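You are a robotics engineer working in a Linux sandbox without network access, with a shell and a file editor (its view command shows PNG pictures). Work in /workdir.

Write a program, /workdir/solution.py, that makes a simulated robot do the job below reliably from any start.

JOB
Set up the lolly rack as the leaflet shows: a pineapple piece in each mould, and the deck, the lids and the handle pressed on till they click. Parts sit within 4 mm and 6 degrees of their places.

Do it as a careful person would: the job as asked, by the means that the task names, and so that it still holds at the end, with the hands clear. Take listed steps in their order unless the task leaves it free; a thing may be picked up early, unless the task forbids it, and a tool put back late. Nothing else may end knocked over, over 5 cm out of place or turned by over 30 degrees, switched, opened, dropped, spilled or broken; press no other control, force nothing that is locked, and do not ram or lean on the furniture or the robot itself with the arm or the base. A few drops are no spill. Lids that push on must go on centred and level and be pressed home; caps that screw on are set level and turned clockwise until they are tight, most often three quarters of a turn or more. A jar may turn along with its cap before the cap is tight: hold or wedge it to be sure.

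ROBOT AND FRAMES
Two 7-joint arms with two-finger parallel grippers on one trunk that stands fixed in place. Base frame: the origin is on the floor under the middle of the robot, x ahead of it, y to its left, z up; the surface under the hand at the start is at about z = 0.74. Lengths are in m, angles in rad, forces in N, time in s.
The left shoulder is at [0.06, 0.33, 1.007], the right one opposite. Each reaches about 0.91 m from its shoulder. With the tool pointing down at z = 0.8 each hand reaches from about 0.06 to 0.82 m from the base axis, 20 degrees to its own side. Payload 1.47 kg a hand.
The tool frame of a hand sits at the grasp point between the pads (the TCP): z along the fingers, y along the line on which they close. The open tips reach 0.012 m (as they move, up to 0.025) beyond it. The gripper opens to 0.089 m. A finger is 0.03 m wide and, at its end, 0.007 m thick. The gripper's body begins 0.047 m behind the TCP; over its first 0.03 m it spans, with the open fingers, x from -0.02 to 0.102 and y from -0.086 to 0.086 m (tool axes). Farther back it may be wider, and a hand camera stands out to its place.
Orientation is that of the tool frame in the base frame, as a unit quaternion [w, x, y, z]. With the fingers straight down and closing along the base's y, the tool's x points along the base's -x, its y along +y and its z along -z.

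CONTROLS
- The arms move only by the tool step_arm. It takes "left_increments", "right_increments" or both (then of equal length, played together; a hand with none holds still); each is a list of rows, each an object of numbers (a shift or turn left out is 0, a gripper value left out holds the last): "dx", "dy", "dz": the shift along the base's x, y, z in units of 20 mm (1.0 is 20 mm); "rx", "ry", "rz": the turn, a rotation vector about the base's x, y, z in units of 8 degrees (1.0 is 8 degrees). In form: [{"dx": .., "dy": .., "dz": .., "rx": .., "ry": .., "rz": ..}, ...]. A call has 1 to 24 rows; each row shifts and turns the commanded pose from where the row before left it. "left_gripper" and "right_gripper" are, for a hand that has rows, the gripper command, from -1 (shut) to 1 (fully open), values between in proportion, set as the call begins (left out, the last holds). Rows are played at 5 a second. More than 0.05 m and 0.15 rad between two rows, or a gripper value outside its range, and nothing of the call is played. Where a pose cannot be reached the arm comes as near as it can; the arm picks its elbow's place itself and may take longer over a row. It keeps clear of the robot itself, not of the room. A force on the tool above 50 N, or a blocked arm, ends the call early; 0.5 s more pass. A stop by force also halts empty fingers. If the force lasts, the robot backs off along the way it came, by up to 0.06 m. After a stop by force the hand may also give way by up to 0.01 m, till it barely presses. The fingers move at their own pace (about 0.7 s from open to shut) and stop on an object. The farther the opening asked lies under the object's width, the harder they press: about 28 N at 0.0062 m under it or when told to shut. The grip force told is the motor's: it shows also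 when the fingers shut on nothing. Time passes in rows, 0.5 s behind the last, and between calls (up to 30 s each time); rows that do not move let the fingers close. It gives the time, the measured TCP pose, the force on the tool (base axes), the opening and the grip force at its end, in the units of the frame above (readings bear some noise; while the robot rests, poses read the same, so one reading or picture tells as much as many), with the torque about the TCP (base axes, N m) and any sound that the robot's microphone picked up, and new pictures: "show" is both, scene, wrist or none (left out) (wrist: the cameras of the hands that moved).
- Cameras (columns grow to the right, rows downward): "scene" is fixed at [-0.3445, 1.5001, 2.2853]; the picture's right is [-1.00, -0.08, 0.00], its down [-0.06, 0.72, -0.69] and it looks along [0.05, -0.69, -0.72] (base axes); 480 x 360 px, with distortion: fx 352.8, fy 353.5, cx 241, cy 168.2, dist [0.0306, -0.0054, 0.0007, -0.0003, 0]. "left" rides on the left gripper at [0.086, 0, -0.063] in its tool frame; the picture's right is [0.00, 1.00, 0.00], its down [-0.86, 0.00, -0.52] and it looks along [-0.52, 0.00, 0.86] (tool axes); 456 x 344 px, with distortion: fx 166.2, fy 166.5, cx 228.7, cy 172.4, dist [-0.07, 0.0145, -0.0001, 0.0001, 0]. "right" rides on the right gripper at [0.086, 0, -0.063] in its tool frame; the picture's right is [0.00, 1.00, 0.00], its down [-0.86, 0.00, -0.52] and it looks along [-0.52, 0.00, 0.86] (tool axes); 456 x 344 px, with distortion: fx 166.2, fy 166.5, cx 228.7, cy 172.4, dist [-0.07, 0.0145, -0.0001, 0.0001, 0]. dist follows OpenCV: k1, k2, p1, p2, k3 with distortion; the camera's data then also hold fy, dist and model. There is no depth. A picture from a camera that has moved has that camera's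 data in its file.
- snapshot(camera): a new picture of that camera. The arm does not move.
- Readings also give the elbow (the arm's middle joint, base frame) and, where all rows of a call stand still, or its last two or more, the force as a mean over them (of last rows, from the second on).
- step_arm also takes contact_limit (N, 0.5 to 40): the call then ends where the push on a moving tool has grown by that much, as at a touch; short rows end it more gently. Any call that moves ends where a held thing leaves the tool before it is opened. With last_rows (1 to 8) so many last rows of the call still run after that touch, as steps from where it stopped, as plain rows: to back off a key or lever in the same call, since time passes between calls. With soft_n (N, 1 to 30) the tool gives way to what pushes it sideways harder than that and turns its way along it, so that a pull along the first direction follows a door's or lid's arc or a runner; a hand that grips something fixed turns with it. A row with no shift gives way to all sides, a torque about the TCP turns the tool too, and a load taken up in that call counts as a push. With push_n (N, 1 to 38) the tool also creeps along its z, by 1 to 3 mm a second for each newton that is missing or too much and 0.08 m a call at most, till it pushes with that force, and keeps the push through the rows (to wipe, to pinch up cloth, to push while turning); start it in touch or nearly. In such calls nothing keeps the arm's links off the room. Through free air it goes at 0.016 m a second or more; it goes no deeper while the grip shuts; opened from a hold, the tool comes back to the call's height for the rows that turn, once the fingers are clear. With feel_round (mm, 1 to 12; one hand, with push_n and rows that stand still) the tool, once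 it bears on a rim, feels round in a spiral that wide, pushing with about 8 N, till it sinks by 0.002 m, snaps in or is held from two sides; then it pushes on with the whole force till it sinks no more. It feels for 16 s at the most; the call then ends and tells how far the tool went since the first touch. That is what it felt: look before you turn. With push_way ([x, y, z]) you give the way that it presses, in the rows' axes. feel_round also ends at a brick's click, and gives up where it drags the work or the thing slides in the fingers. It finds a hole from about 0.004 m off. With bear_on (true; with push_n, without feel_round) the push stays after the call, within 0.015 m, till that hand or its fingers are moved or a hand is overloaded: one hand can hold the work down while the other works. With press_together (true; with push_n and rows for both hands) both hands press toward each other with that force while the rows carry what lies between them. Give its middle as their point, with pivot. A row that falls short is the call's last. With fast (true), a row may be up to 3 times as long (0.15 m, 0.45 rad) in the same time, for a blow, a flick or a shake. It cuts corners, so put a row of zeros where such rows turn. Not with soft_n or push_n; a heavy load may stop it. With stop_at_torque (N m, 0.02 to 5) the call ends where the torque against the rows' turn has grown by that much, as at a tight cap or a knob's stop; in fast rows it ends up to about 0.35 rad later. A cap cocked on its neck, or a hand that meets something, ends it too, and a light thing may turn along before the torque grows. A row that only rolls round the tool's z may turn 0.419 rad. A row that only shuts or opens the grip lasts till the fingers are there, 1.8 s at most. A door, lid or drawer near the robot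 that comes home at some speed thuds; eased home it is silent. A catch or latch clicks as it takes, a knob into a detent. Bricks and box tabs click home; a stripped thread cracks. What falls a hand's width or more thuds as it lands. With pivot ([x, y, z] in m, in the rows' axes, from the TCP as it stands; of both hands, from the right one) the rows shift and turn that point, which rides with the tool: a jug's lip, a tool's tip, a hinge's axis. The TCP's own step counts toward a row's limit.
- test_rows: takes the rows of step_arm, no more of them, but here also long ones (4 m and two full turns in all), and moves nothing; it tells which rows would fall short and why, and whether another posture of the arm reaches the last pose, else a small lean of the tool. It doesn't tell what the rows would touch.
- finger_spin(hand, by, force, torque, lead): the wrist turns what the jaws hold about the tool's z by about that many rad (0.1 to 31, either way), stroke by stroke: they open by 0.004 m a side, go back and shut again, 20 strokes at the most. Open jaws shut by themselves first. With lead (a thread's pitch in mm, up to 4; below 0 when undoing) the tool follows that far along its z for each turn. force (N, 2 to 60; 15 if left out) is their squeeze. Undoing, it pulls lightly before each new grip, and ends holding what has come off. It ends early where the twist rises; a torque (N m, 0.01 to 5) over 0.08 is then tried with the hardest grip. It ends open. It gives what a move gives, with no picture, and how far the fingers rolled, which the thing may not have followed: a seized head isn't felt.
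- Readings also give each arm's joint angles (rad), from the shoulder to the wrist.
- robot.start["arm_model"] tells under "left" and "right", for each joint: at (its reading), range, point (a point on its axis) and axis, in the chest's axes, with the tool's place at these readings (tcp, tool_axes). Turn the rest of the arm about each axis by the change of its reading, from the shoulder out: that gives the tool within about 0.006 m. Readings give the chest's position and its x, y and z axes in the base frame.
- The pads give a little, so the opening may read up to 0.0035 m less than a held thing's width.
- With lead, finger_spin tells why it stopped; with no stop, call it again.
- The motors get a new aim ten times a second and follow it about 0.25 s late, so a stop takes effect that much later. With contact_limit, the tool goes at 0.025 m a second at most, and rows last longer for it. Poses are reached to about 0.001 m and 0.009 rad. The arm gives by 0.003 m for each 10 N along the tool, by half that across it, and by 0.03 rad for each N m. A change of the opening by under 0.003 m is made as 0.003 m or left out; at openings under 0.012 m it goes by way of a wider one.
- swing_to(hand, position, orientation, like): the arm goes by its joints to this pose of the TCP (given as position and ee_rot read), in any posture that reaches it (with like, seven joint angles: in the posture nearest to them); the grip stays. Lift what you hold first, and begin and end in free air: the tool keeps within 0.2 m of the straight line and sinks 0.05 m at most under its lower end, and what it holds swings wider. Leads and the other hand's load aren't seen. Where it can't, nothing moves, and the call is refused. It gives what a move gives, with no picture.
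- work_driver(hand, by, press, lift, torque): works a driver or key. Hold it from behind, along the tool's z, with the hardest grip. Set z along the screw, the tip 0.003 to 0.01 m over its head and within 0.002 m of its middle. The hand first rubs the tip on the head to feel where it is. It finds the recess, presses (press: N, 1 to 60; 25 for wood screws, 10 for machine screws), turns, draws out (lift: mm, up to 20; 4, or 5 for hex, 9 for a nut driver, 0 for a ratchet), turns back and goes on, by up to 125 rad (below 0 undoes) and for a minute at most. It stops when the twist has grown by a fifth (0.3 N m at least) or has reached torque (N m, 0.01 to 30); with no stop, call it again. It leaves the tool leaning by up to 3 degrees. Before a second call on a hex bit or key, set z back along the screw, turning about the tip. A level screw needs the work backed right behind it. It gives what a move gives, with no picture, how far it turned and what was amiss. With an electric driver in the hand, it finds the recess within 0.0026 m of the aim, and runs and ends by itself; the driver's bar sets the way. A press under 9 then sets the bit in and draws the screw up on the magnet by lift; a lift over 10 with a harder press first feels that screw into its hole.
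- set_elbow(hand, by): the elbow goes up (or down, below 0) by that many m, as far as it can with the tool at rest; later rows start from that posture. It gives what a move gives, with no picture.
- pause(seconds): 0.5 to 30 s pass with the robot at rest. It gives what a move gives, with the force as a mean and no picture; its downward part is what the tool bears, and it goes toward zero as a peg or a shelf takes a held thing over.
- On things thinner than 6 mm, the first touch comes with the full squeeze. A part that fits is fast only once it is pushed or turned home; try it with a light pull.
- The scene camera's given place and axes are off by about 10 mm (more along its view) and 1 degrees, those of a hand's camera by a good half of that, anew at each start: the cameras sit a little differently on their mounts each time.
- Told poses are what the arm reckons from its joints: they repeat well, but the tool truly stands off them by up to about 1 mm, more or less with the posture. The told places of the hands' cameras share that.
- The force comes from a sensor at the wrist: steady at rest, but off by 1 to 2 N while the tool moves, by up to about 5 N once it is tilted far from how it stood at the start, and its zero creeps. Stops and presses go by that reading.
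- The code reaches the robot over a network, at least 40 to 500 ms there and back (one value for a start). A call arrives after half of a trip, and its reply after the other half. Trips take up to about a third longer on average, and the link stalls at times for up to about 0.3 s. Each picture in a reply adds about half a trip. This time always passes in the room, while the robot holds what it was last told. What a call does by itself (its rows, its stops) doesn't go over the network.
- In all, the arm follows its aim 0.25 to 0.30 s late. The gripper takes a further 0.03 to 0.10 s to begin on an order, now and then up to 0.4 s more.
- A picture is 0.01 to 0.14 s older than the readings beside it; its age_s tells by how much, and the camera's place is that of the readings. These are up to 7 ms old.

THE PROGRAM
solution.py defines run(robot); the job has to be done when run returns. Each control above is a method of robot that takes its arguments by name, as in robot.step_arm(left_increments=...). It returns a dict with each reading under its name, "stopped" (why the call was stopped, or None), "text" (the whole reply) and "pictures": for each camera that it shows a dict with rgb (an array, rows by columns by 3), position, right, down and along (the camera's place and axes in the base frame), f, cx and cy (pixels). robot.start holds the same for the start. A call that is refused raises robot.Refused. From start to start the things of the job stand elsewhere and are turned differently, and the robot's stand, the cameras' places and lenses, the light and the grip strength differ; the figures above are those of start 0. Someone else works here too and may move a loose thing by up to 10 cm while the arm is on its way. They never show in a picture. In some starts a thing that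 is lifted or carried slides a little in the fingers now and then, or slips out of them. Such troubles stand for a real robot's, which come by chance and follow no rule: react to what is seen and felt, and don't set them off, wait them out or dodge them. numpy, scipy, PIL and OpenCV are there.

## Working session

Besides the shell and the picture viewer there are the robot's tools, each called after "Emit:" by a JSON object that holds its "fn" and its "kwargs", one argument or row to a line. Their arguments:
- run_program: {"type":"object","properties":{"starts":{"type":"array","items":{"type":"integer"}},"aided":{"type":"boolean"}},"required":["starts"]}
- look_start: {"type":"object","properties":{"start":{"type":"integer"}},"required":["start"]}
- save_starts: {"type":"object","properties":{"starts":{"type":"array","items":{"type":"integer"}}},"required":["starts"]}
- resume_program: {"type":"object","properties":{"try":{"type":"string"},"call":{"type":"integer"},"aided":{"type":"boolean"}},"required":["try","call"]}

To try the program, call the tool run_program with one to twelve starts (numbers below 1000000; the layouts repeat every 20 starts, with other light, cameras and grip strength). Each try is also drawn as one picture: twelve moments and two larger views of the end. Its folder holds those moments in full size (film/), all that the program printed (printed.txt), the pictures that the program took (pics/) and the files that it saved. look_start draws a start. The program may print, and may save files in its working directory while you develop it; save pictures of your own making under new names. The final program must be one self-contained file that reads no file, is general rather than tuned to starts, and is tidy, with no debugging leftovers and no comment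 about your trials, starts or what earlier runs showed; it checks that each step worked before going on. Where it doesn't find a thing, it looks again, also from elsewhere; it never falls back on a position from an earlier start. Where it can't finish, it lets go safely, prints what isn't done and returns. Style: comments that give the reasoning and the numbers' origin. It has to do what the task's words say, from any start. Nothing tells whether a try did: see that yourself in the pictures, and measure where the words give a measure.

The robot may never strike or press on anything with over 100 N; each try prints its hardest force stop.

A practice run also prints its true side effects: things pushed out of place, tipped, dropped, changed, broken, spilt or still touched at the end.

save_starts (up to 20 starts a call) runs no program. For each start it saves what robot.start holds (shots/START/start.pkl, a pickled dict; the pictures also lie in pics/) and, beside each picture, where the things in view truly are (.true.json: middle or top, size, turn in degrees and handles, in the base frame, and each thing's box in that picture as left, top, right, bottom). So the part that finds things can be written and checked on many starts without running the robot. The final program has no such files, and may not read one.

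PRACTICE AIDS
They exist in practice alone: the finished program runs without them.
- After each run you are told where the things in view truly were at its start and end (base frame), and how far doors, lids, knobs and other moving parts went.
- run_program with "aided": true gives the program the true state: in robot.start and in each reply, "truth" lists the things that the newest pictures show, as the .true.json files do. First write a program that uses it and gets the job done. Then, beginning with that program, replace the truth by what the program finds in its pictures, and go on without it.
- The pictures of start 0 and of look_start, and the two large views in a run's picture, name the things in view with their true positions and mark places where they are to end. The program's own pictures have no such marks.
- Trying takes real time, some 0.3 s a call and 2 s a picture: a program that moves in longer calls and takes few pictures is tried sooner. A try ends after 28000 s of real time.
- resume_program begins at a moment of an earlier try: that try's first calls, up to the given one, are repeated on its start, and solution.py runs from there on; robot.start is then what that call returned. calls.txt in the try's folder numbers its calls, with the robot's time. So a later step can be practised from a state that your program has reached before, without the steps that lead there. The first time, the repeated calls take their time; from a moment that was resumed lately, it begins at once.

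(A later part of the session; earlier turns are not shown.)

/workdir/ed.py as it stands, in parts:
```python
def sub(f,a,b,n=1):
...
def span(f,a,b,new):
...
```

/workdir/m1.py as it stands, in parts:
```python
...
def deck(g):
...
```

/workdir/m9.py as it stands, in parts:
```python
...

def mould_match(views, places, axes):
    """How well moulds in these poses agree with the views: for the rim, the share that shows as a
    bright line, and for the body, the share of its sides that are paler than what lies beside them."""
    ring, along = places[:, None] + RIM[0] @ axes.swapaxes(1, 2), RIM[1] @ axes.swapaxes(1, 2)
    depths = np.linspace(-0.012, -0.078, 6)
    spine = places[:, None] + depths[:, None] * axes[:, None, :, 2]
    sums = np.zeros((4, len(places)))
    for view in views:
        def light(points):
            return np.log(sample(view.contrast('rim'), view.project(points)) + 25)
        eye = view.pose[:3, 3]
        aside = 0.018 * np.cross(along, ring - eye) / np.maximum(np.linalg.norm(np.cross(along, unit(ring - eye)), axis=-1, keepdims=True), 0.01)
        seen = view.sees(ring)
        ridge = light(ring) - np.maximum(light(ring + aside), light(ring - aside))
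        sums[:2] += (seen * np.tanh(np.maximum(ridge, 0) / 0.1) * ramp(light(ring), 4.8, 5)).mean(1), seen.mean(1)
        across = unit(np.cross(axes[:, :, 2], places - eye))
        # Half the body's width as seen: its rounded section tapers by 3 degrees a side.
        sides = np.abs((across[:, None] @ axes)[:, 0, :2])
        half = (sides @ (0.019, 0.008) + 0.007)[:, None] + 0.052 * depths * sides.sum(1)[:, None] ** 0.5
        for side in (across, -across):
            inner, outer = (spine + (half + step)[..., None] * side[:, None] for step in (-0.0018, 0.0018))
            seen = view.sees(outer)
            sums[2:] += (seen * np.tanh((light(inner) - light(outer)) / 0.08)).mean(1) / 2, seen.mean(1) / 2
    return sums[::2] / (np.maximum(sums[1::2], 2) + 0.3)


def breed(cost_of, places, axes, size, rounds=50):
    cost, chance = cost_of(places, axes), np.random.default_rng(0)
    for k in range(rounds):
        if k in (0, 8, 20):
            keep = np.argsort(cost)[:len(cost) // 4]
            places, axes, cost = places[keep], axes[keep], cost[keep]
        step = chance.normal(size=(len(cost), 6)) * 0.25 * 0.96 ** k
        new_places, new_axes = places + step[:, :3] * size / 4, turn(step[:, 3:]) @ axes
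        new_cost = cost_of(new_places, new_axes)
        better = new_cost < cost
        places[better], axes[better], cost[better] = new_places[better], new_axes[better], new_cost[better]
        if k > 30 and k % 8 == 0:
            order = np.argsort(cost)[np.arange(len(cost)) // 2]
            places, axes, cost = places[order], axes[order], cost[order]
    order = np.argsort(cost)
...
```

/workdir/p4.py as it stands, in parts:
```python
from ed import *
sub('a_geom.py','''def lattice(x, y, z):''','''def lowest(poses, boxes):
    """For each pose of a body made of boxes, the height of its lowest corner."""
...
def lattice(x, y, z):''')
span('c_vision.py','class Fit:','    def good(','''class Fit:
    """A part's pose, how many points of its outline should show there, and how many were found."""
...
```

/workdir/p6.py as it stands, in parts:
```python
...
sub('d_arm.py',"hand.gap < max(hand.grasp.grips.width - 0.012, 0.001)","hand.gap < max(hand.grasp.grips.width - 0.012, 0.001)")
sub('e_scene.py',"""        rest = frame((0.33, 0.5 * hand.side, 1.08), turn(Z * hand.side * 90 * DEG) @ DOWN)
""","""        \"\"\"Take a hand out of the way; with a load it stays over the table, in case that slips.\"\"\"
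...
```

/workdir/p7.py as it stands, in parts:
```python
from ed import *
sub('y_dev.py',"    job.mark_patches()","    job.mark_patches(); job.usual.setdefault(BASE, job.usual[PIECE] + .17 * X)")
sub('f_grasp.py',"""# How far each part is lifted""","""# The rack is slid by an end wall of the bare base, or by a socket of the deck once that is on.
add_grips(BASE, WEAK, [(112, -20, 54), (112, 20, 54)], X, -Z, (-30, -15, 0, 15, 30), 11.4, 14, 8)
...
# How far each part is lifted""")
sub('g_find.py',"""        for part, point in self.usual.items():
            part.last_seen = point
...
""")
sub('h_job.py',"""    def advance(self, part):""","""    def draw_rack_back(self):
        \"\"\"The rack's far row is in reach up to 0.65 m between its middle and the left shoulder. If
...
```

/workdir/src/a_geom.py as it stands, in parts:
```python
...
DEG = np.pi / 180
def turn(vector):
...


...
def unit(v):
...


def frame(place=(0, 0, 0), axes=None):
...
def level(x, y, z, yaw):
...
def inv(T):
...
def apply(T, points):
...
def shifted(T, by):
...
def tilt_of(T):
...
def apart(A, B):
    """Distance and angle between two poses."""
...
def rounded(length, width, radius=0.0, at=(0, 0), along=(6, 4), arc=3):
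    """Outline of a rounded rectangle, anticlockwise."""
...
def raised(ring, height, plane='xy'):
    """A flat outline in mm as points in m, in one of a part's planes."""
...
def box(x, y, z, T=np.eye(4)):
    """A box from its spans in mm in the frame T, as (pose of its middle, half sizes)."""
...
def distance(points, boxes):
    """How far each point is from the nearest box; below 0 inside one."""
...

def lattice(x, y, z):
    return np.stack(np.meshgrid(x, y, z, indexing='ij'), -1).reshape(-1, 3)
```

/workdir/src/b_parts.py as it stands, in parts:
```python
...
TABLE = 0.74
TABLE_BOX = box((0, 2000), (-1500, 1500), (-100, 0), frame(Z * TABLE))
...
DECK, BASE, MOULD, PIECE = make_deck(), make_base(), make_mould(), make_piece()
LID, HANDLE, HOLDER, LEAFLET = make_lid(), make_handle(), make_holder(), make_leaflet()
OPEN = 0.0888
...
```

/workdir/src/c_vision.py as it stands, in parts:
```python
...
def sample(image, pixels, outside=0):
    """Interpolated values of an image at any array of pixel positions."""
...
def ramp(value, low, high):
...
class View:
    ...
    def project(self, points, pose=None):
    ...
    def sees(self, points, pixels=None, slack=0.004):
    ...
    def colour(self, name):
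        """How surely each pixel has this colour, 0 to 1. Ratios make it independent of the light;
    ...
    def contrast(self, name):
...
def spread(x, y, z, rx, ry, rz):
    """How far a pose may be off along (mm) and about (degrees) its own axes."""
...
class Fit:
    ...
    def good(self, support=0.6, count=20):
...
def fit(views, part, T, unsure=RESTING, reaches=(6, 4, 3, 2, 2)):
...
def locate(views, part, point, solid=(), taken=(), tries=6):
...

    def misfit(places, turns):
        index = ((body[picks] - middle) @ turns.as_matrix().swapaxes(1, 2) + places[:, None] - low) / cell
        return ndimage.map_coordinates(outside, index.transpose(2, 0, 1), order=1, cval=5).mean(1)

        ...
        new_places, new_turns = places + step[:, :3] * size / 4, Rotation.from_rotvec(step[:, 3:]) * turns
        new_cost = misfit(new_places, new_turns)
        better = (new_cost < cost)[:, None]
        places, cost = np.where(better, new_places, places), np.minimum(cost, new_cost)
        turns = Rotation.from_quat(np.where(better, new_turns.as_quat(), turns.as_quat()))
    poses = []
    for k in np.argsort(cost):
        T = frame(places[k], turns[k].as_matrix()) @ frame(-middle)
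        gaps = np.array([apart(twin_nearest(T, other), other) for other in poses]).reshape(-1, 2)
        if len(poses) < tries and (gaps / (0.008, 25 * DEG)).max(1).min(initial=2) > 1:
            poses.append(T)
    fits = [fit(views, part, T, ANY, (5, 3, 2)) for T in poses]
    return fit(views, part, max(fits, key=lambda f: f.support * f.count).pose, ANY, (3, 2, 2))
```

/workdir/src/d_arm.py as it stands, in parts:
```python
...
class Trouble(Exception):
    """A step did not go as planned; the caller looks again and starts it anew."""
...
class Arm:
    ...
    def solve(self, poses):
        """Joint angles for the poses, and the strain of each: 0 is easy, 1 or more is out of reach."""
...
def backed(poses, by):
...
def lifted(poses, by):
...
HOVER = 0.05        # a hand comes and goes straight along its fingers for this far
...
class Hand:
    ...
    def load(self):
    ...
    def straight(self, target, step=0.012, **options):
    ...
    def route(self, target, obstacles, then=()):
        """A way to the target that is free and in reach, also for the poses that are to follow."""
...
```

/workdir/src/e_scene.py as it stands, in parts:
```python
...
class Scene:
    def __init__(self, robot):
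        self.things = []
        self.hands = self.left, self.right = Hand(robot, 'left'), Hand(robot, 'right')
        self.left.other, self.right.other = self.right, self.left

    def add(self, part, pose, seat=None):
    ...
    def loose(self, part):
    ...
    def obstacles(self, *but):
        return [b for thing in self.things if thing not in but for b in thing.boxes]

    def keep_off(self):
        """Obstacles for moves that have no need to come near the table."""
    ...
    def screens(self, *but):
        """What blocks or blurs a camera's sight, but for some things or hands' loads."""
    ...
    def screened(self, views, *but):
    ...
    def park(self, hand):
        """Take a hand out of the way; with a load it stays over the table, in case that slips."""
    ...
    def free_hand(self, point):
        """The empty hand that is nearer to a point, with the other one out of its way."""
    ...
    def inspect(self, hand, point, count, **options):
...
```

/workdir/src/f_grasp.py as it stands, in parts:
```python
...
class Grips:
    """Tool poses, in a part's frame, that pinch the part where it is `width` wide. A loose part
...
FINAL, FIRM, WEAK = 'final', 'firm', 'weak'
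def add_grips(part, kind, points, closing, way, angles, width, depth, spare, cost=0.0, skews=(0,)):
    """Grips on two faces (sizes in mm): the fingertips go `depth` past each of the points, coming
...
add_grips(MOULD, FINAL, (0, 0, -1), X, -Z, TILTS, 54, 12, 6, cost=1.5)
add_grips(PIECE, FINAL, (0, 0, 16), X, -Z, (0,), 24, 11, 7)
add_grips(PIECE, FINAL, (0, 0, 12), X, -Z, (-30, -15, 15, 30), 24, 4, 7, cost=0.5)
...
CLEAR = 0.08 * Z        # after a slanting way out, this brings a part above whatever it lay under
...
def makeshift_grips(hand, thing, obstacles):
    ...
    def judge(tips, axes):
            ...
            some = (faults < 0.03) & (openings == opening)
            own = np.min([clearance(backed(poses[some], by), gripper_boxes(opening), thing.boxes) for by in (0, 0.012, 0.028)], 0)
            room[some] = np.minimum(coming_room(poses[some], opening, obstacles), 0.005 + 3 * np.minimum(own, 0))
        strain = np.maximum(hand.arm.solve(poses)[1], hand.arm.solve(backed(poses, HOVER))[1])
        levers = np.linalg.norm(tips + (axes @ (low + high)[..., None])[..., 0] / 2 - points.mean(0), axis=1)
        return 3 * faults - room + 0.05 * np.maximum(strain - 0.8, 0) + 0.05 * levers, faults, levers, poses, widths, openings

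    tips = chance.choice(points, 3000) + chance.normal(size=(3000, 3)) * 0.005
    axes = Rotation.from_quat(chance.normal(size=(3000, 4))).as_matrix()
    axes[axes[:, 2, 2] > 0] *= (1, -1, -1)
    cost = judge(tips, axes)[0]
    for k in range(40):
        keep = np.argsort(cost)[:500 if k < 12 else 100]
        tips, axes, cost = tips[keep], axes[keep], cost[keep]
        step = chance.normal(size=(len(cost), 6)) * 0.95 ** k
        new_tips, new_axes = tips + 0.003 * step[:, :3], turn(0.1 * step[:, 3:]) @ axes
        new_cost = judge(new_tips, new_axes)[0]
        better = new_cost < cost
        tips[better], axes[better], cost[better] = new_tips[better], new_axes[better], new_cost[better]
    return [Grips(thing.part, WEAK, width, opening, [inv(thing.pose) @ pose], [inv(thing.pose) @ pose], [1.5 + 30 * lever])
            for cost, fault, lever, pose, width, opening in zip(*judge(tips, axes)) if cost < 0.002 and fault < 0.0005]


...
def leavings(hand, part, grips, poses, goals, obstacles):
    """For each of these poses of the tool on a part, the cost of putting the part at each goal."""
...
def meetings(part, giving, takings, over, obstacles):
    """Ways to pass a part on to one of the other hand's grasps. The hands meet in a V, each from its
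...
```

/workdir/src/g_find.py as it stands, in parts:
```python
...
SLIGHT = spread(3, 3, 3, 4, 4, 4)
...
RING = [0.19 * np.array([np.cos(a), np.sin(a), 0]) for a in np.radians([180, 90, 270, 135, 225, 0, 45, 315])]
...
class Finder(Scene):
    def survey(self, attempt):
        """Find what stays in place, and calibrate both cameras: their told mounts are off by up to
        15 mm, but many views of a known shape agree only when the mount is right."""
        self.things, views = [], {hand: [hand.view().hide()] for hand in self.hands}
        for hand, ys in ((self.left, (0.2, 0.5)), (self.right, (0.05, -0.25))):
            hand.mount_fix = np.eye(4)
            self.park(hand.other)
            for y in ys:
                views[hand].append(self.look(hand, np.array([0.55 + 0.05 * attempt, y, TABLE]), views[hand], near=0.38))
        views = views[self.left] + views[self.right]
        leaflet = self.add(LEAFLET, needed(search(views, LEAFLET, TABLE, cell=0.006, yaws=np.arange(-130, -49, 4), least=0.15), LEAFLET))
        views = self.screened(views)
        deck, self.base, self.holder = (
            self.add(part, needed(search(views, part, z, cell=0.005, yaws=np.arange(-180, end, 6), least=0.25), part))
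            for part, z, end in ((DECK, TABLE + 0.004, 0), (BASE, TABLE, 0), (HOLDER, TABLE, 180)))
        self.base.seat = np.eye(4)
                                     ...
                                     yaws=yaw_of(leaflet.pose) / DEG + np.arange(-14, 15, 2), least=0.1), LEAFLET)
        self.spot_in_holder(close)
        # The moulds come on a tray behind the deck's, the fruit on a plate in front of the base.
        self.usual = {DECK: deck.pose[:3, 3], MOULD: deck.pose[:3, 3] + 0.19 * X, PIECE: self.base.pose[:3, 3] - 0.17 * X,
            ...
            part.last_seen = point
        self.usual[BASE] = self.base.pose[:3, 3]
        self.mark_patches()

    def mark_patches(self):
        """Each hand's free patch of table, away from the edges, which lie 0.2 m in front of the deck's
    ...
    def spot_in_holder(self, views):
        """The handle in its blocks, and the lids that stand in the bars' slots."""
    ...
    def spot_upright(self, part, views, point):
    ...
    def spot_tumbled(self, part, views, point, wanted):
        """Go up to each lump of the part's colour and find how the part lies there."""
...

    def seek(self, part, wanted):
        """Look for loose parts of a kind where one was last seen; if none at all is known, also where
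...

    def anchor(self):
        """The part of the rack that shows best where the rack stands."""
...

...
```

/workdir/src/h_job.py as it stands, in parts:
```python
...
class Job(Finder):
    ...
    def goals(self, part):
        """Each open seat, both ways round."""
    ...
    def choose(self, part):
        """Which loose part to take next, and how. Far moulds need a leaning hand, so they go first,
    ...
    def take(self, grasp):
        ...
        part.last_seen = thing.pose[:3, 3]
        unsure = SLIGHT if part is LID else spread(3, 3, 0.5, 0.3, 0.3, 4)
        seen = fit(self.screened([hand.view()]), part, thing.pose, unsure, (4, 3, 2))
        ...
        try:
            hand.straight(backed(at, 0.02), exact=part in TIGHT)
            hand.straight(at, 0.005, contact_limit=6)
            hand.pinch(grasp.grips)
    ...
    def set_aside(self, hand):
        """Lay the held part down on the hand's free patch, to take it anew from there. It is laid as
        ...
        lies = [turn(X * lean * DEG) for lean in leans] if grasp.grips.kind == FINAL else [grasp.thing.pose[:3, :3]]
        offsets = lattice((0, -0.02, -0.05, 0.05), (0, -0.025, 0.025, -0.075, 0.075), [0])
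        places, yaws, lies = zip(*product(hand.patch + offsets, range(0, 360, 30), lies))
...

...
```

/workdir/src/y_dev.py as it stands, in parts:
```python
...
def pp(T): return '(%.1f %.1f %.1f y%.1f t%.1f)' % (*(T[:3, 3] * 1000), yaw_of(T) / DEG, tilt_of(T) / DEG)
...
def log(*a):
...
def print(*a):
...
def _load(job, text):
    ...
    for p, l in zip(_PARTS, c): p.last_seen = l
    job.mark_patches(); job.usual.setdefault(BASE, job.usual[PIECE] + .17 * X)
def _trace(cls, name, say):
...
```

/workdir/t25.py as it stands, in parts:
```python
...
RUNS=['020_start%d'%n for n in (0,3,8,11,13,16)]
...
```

```bash
cd /workdir && cat > p8.py <<'E'
from ed import *
sub('a_geom.py',"""def lattice(x, y, z):""",'''def breed(cost_of, places, axes, shift, swing, broods):
    """Better poses by random steps that shrink as they go. `broods` tells how many of the best go
    on, and for how many rounds. Gives places, axes and costs, the best first."""
    chance, cost, size = np.random.default_rng(len(places)), cost_of(places, axes), 1.0
    for count, rounds in broods:
        keep = np.resize(np.argsort(cost)[:count], max(count, 60))
        places, axes, cost = places[keep], axes[keep], cost[keep]
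        for _ in range(rounds):
            step, size = chance.normal(size=(len(cost), 6)) * size, 0.95 * size
            new_places, new_axes = places + shift * step[:, :3], turn(swing * step[:, 3:]) @ axes
            new_cost = cost_of(new_places, new_axes)
            better = new_cost < cost
            places[better], axes[better], cost[better] = new_places[better], new_axes[better], new_cost[better]
    order = np.argsort(cost)
    return places[order], axes[order], cost[order]


def random_axes(chance, count):
    return Rotation.from_quat(chance.normal(size=(count, 4))).as_matrix()


def lattice(x, y, z):''')
span('c_vision.py',"""    def misfit(places, turns):""","""        gaps = np.array([apart(twin_nearest""","""    def misfit(places, axes):
        index = ((body[picks] - middle) @ axes.swapaxes(1, 2) + places[:, None] - low) / cell
        return ndimage.map_coordinates(outside, index.transpose(2, 0, 1), order=1, cval=5).mean(1)

    poses, broods = [], [(1500, 10), (375, 15), (94, 25)]
    for place, axes, _ in zip(*breed(misfit, chance.choice(seeds, 6000), random_axes(chance, 6000), size / 16, 0.25, broods)):
        T = frame(place, axes) @ frame(-middle)
""")
open('src/c_vision.py','a').write('''

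def mould_match(views, places, axes):
    """How well moulds in these poses agree with the views: up to 1.5 for the share of the rim that
    shows as a bright line, and up to 1 for that of the sides that are paler than what is beside them."""
    ring, along = places[:, None] + MOULD.points[::2] @ axes.swapaxes(1, 2), MOULD.tangents[::2] @ axes.swapaxes(1, 2)
    depths = np.linspace(-0.012, -0.078, 6)
    spine, sums = places[:, None] + depths[:, None] * axes[:, None, :, 2], np.zeros((4, len(places)))
    for view in views:
        def light(points):
            return np.log(sample(view.contrast('rim'), view.project(points)) + 25)
        eye, seen, on = view.pose[:3, 3], view.sees(ring), light(ring)
        aside = 0.018 * np.linalg.norm(ring - eye, axis=-1, keepdims=True) * unit(np.cross(along, ring - eye))     # 3 px
        ridge = np.maximum(on - np.maximum(light(ring + aside), light(ring - aside)), 0)
        sums[:2] += (seen * np.tanh(ridge / 0.1) * ramp(on, np.log(120), np.log(150))).mean(1), seen.mean(1)
        # Half the body's width as it is seen: the rounded section tapers by 3 degrees a side.
        across = unit(np.cross(axes[:, :, 2], places - eye))
        facing = np.abs((across[:, None] @ axes)[:, 0, :2])
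        half = (facing @ (0.019, 0.008) + 0.007)[:, None] + np.tan(3 * DEG) * depths
        for side in (across, -across):
            inner, outer = (spine + (half + step)[..., None] * side[:, None] for step in (-0.0018, 0.0018))
            seen = view.sees(outer)
            sums[2:] += (seen * np.tanh((light(inner) - light(outer)) / 0.08)).mean(1) / 2, seen.mean(1) / 2
    return (1.5, 1) @ (sums[::2] / (np.maximum(sums[1::2], 2) + 0.3))


def locate_moulds(views, point, radius, solid, most):
    """(Match, pose), the best first, for moulds that lie anyhow near a point. Being clear, they fill
    no space with a colour; poses are bred from the spots that most views show on a bright line."""
    seeds = lattice(*(np.arange(-radius, radius, 0.003) + point[k] for k in (0, 1)), TABLE + np.arange(0.018, 0.12, 0.003))
    bright, count = np.zeros((2, len(seeds)))
    for view in views:
        pixels = view.project(seeds)
        seen = view.sees(seeds, pixels, slack=0)
        bright += seen * sample(cv2.dilate(view.colour('rim'), np.ones((2, 2), np.uint8)), pixels)
        count += seen
    bright /= np.maximum(count, 3)
    seeds = seeds[np.argsort(-bright)[:(bright > 0.55).sum()]]
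    seeds = seeds[distance(seeds, solid) > 0.004]
    wall = np.vstack([raised(rounded(52 + 0.1 * z, 30 + 0.1 * z, 7, along=(2, 1), arc=1), z) for z in (0, -42, -84)])
    chance, found, n = np.random.default_rng(len(seeds)), [], 20000
    while len(found) < most and len(seeds):
        near = np.linalg.norm(seeds - seeds[0], axis=1) < 0.035
        some, seeds = seeds[near], seeds[~near]
        if len(some) < 6:
            continue
        boxes = [b for b in solid + [TABLE_BOX] if distance(some[:1], [b])[0] < 0.14]

        def fault(places, axes):
            """A mould neither sinks into things nor floats over them by more than the tray's 18 mm."""
            gap = distance(places[:, None] + wall @ axes.swapaxes(1, 2), boxes).min(1)
            return 40 * np.maximum(-0.002 - gap, 0) + 20 * np.maximum(gap - 0.021, 0)

        # It rests on a broad or a narrow side or on its foot, or leans a little from there.
        rests = np.c_[chance.choice((0, 90), n), chance.choice((87, 87, 0), n), chance.uniform(0, 360, n)]
        leans = turn(chance.normal(size=(n, 3)) * chance.choice((0.1, 0.4), (n, 1)))
        axes = leans @ Rotation.from_euler('zxz', rests, degrees=True).as_matrix()
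        places = chance.choice(some, n) - (axes @ chance.choice(MOULD.points, n)[..., None])[..., 0]
        keep = np.flatnonzero(fault(places, axes) < 0.2)[:4000]
        if len(keep) >= 200:
            places, axes, cost = breed(lambda *pose: fault(*pose) - mould_match(views, *pose), places[keep], axes[keep], 0.003, 0.25,
                                       [(1000, 8), (250, 12), (60, 12), (15, 12), (4, 12), (1, 12)])
            found.append((-cost[0], frame(places[0], axes[0])))
    return sorted(found, key=lambda pair: -pair[0])
''')
span('f_grasp.py',"""    axes = Rotation.from_quat(chance.normal(size=(3000, 4))).as_matrix()""","""    return [Grips(thing.part, WEAK""","""    axes = random_axes(chance, 3000)
    axes[axes[:, 2, 2] > 0] *= (1, -1, -1)
    tips, axes, _ = breed(lambda *pose: judge(*pose)[0], tips, axes, 0.003, 0.1, [(500, 12), (100, 28)])
""")
sub('f_grasp.py',"""add_grips(PIECE, FINAL, (0, 0, 16), X,""","""# A mould that has fallen over can be stood up again only if the hand comes from its mouth's side.
for across, size in ((Y, 32), (X, 54)):
    add_grips(MOULD, WEAK, (0, 0, -3), across, -Z, (35, 45, 55, 65), size, 8, 6, cost=0.5)
    add_grips(MOULD, WEAK, (0, 0, -6), across, -Z, (90, 110, 130), size, 6, 6, cost=4)
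add_grips(PIECE, FINAL, (0, 0, 16), X,""")
sub('e_scene.py',"""        self.things = []
""","""        self.things, self.fixtures = [], []
""")
sub('e_scene.py',"""        return [b for thing in self.things if thing not in but for b in thing.boxes]

    def keep_off""","""        return [b for thing in self.things if thing not in but for b in thing.boxes] + self.fixtures

    def keep_off""")
sub('g_find.py',"""        self.mark_patches()

""","""        # The moulds stand in a block 18 mm high on the rear half of the deck's tray.
        self.fixtures = [box((-130, 130), (72, 190), (-4, 14), deck.pose)]
        self.mark_patches()

""")
sub('y_dev.py',"    job.mark_patches();","    job.fixtures = job.fixtures or [box((-130, 130), (72, 190), (-4, 14), level(*job.usual[DECK], -np.pi / 2))]\n    job.mark_patches();")
span('g_find.py',"""    def seek(self, part, wanted):""","""    def anchor(self):""",'''    def spot_toppled(self, views, point, wanted):
        """Go up to whatever looks like a fallen mould. From close by real ones match by 1.3 to 2."""
        for match, rough in locate_moulds(self.screened(views), point, 0.2, self.screens(), 10)[:wanted - len(self.loose(MOULD)) + 1]:
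            middle = apply(rough, MOULD.middle / 2)
            if match > 0.95 and len(self.loose(MOULD)) < wanted and distance(middle[None], self.screens())[0] > 0:
                close = self.inspect(self.free_hand(middle), middle, 3, near=0.19)
                for match, pose in locate_moulds(close + self.screened(views), rough[:3, 3], 0.04, self.screens(), 3)[:1]:
                    if match > 1.28:
                        self.add(MOULD, pose)

    def seek(self, part, wanted):
        """Look for loose parts of a kind if one has been lost or none is known: where it was last
        seen, where they come, and then all round these places till one turns up."""
        usual, lost, part.last_seen = self.usual[part], part.last_seen, None
        if lost is None and self.loose(part):
            return
        first, enough = lost is usual, min(len(self.loose(part)) + 1, wanted)
        centres = [usual] if lost is None else [lost] + [usual] * bool(np.linalg.norm((lost - usual)[:2]) > 0.08)
        points = centres[:1] + [centre + step for centre in centres for step in RING]
        points.insert(1 + len(RING) // 2, centres[-1])
        if lost is not None and not first and part in (MOULD, PIECE):       # it may have knocked its neighbours about
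            self.things = [thing for thing in self.things
                           if thing not in self.loose(part) or np.linalg.norm((thing.pose[:3, 3] - lost)[:2]) > 0.12]
        for k, point in enumerate(points):
            if len(self.loose(part)) >= (wanted if first and k < 3 else enough):
                return
            point = np.r_[np.clip(point[:2], (self.usual[DECK][0] - 0.15, -0.6), (0.9, 0.8)), TABLE + (0.06 if part is MOULD else 0.02)]
            try:
                views = self.inspect(self.free_hand(point), point, 4, near={LID: 0.26, MOULD: 0.235}.get(part, 0.21))
                if part in (LID, HANDLE):
                    self.spot_in_holder(views)
                else:
                    self.spot_upright(part, views, point)
                if part is not MOULD:
                    self.spot_tumbled(part, views, point, wanted)
                elif not first and len(self.loose(part)) < wanted:
                    self.spot_toppled(views, point, wanted)
            except Trouble as trouble:
                print(f'looking on elsewhere: {trouble}')

    def confirm(self, hand, thing):
        """The pose of a thing as the hand above it sees it. Of a fallen mould one view shows too little."""
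        part = thing.part
        if part is MOULD and tilt_of(thing.pose) > 4 * DEG:
            return thing.pose
        seen = fit(self.screened([hand.view()]), part, thing.pose, SLIGHT if part is LID else spread(3, 3, 0.5, 0.3, 0.3, 4), (4, 3, 2))
        if not seen.good(0.75 * part.support, 6):
            raise Trouble(f'the {part.name} is not where it was')
        return seen.pose

''')
span('h_job.py',"""        unsure = SLIGHT if part is LID else""","""        try:
            hand.straight(backed(at, 0.02)""","""        at = self.confirm(hand, thing) @ grasp.pose
""")
sub('h_job.py',"""        it lay; a lid or the handle that stood is leant over as far as the hand allows.\"\"\"""","""        it lay, but a lid or the handle that stood is leant over as far as the hand allows, and a mould
        is stood up, or else laid with its mouth towards the robot.\"\"\"""")
sub('h_job.py',"""        offsets = lattice((0, -0.02""","""        lies += [np.eye(3)] * (part is MOULD and grasp.grips.kind != FINAL)
        offsets = lattice((0, -0.02""")
sub('h_job.py',"""        self.park(hand.other)
        for k in np.argsort(costs)[:8]:""","""        costs += (part is MOULD) * (poses @ inv(grasp.held))[:, :3, 2] @ (3, 0, -9)
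        self.park(hand.other)
        for k in np.argsort(costs)[:8]:""")
E
python p8.py && ./build.sh dev
cat > t29.py <<'E'
from t25 import *
O=pickle.load(open('o26.pkl','rb'));R=[o for o in O if o[2] is not None and o[5]<4]
def fake(job):
    for h in job.hands:
        h.joints=h.arm.solve([h.pose])[0][0]; h.gap=OPEN
        def follow(poses,h=h,**k): h.pose=h.aim=poses[-1]; h.joints=h.arm.solve([h.pose])[0][0]
        h.follow=follow; h.unwind=lambda:None
    def lay(h,d):
        P=lifted(h.load_pose,-d+.012);job.add(h.load,P);print(' -> lay t%.0f'%(tilt_of(P)/DEG),end='')
    job.lay_down=lay
for r in RUNS:
  for i in range(6):
    B=sorted([o for o in R if o[0]==r and o[4]==i],key=lambda o:-o[3][1])
    if not B: continue
    job=load(r);job.things=[t for t in job.things if t.part is not MOULD];fake(job);job.add(MOULD,B[0][2]);t=time.time()
    print(r[4:],pp(B[0][2]),end='')
    for _ in range(4):
        try:
            g=job.choose(MOULD);h=g.hand;at=g.thing.pose@g.pose;h.gap=g.grips.opening
            rt=h.route(backed(at,HOVER),job.obstacles())
            print(' | %s %s w%d a%d c%.1f%s'%(h.name[0],g.grips.kind,g.grips.width*1000,180-tilt_of(g.held)/DEG,g.cost,'' if rt else ' NOROUTE'),end='')
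            job.things.remove(g.thing);h.grasp=g;h.gap=g.grips.width;h.follow([shifted(at,g.out+CLEAR*g.out[:2].any())])
            if g.grips.kind==FINAL and np.isfinite(leavings(h,MOULD,g.grips,g.held[None],job.goals(MOULD),job.obstacles()).min()): print(' PUT',end='');break
            if job.meetings(MOULD,g,job.obstacles()): print(' PASS',end='');break
            job.set_aside(h);h.grasp=None;h.follow([lifted(h.pose,.1)])
        except Trouble as e: print('  ',e,end='');break
    print(' %.0fs'%(time.time()-t))
E
time timeout 570 python t29.py
```

```text
2137 solution.py
start0 (797.6 541.1 755.3 y80.2 t87.3) | l weak w51 a125 c1.6 -> lay t87 | l final w54 a50 c2.6 PUT 4s
start0 (539.7 504.2 760.4 y71.5 t86.6) | l weak w51 a110 c1.6 -> lay t87 | l weak w54 a65 c1.4 -> lay t0 | l final w32 a0 c0.0 PUT 5s
start0 (653.0 359.0 773.3 y-98.6 t87.7) | l weak w39 a95 c1.6 -> lay t88 | l final w32 a30 c0.3 PUT 5s
start0 (559.3 543.9 774.1 y-115.8 t87.1) | l weak w52 a89 c1.5 -> lay t87 | l final w54 a50 c3.0 PUT 5s
start3 (700.4 310.7 825.9 y73.4 t1.5) | l final w32 a9 c0.1 PUT 0s
start3 (433.0 520.2 786.8 y-83.8 t75.7) | l final w32 a30 c0.3 PUT 0s
start3 (714.3 402.4 760.1 y141.9 t94.1) | l weak w52 a139 c1.5 -> lay t94 | l final w54 a50 c2.9 PUT 5s
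start3 (649.7 193.4 761.7 y92.9 t86.1) | l weak w52 a109 c1.6 -> lay t86 | l final w54 a39 c2.7 PUT 5s
start8 (411.1 553.6 785.0 y87.3 t73.7) | l final w32 a30 c0.4 PUT 0s
start8 (364.1 30.5 762.7 y-6.1 t88.4) | r final w54 a59 c2.7 PUT 0s
start8 (333.5 427.5 771.8 y-67.6 t79.4) | r final w54 a9 c2.7 PUT 0s
start8 (523.3 287.3 837.7 y-141.3 t17.2) | l final w32 a0 c0.0 PUT 0s
start8 (670.1 518.2 761.7 y138.6 t96.2) | l weak w52 a128 c1.5 -> lay t96 | l final w54 a39 c3.5 PUT 5s
start8 (624.0 398.8 769.1 y-79.6 t78.1) | l weak w52 a51 c1.7 -> lay t0 | l final w32 a0 c0.0 PUT 5s
start11 (631.3 169.8 756.7 y-172.4 t86.8) | l weak w51 a97 c2.3 -> lay t87 | l weak w53 a92 c1.5 -> lay t87 | l weak w54 a105 c1.5 -> lay t87 | l weak w53 a98 c1.5 -> lay t87 19s
start11 (650.7 367.2 763.0 y2.9 t90.4)   no mould is to be had 4s
start11 (412.1 429.5 772.0 y79.5 t86.3) | l final w32 a50 c0.7 PUT 0s
start11 (520.8 342.2 834.6 y130.8 t8.4) | l final w32 a9 c0.0 PUT 0s
start11 (597.1 388.4 773.9 y7.3 t85.8) | l weak w52 a83 c1.5 -> lay t86 | l final w54 a50 c2.3 PUT 5s
start13 (331.8 112.1 770.3 y116.6 t76.5) | l final w54 a30 c2.9 PUT 0s
start13 (492.9 545.9 760.4 y116.2 t87.2) | l weak w54 a82 c1.6 -> lay t87 | r final w54 a20 c2.2 PUT 5s
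start13 (459.5 395.8 761.3 y-176.5 t92.3) | l weak w54 a98 c1.5 -> lay t92 | l weak w54 a96 c1.5 -> lay t92 | l weak w54 a121 c1.5 -> lay t92 | l weak w54 a110 c1.5 -> lay t92 20s
start13 (851.1 438.2 755.3 y62.0 t87.4) | l weak w52 a149 c2.0 -> lay t87 | l weak w54 a65 c2.0 -> lay t0 | l final w32 a0 c0.0 PUT 4s
start16 (650.2 610.9 755.5 y43.7 t85.8) | l weak w52 a133 c1.7 -> lay t86 | r final w54 a30 c2.1 PUT 4s
start16 (734.2 192.8 755.6 y112.4 t86.2) | l weak w52 a117 c1.5 -> lay t86 | l final w54 a39 c2.3 PUT 5s
start16 (426.9 673.2 767.4 y-87.8 t86.9) | l final w32 a20 c0.6 PUT 0s
start16 (603.8 275.8 827.3 y54.3 t31.3) | l final w32 a20 c0.2 PUT 0s
start16 (792.8 506.7 756.6 y131.7 t92.8) | l weak w53 a130 c2.9 -> lay t93 | r final w54 a39 c2.0 PUT 4s
real	1m52.532s
user	1m51.239s
sys	0m0.145s
```

```bash
cd /workdir && wc -l src/*.py
```

```text
   197 src/a_geom.py
   185 src/b_parts.py
   422 src/c_vision.py
   282 src/d_arm.py
   132 src/e_scene.py
   220 src/f_grasp.py
   214 src/g_find.py
   364 src/h_job.py
   121 src/y_dev.py
  2137 total
```

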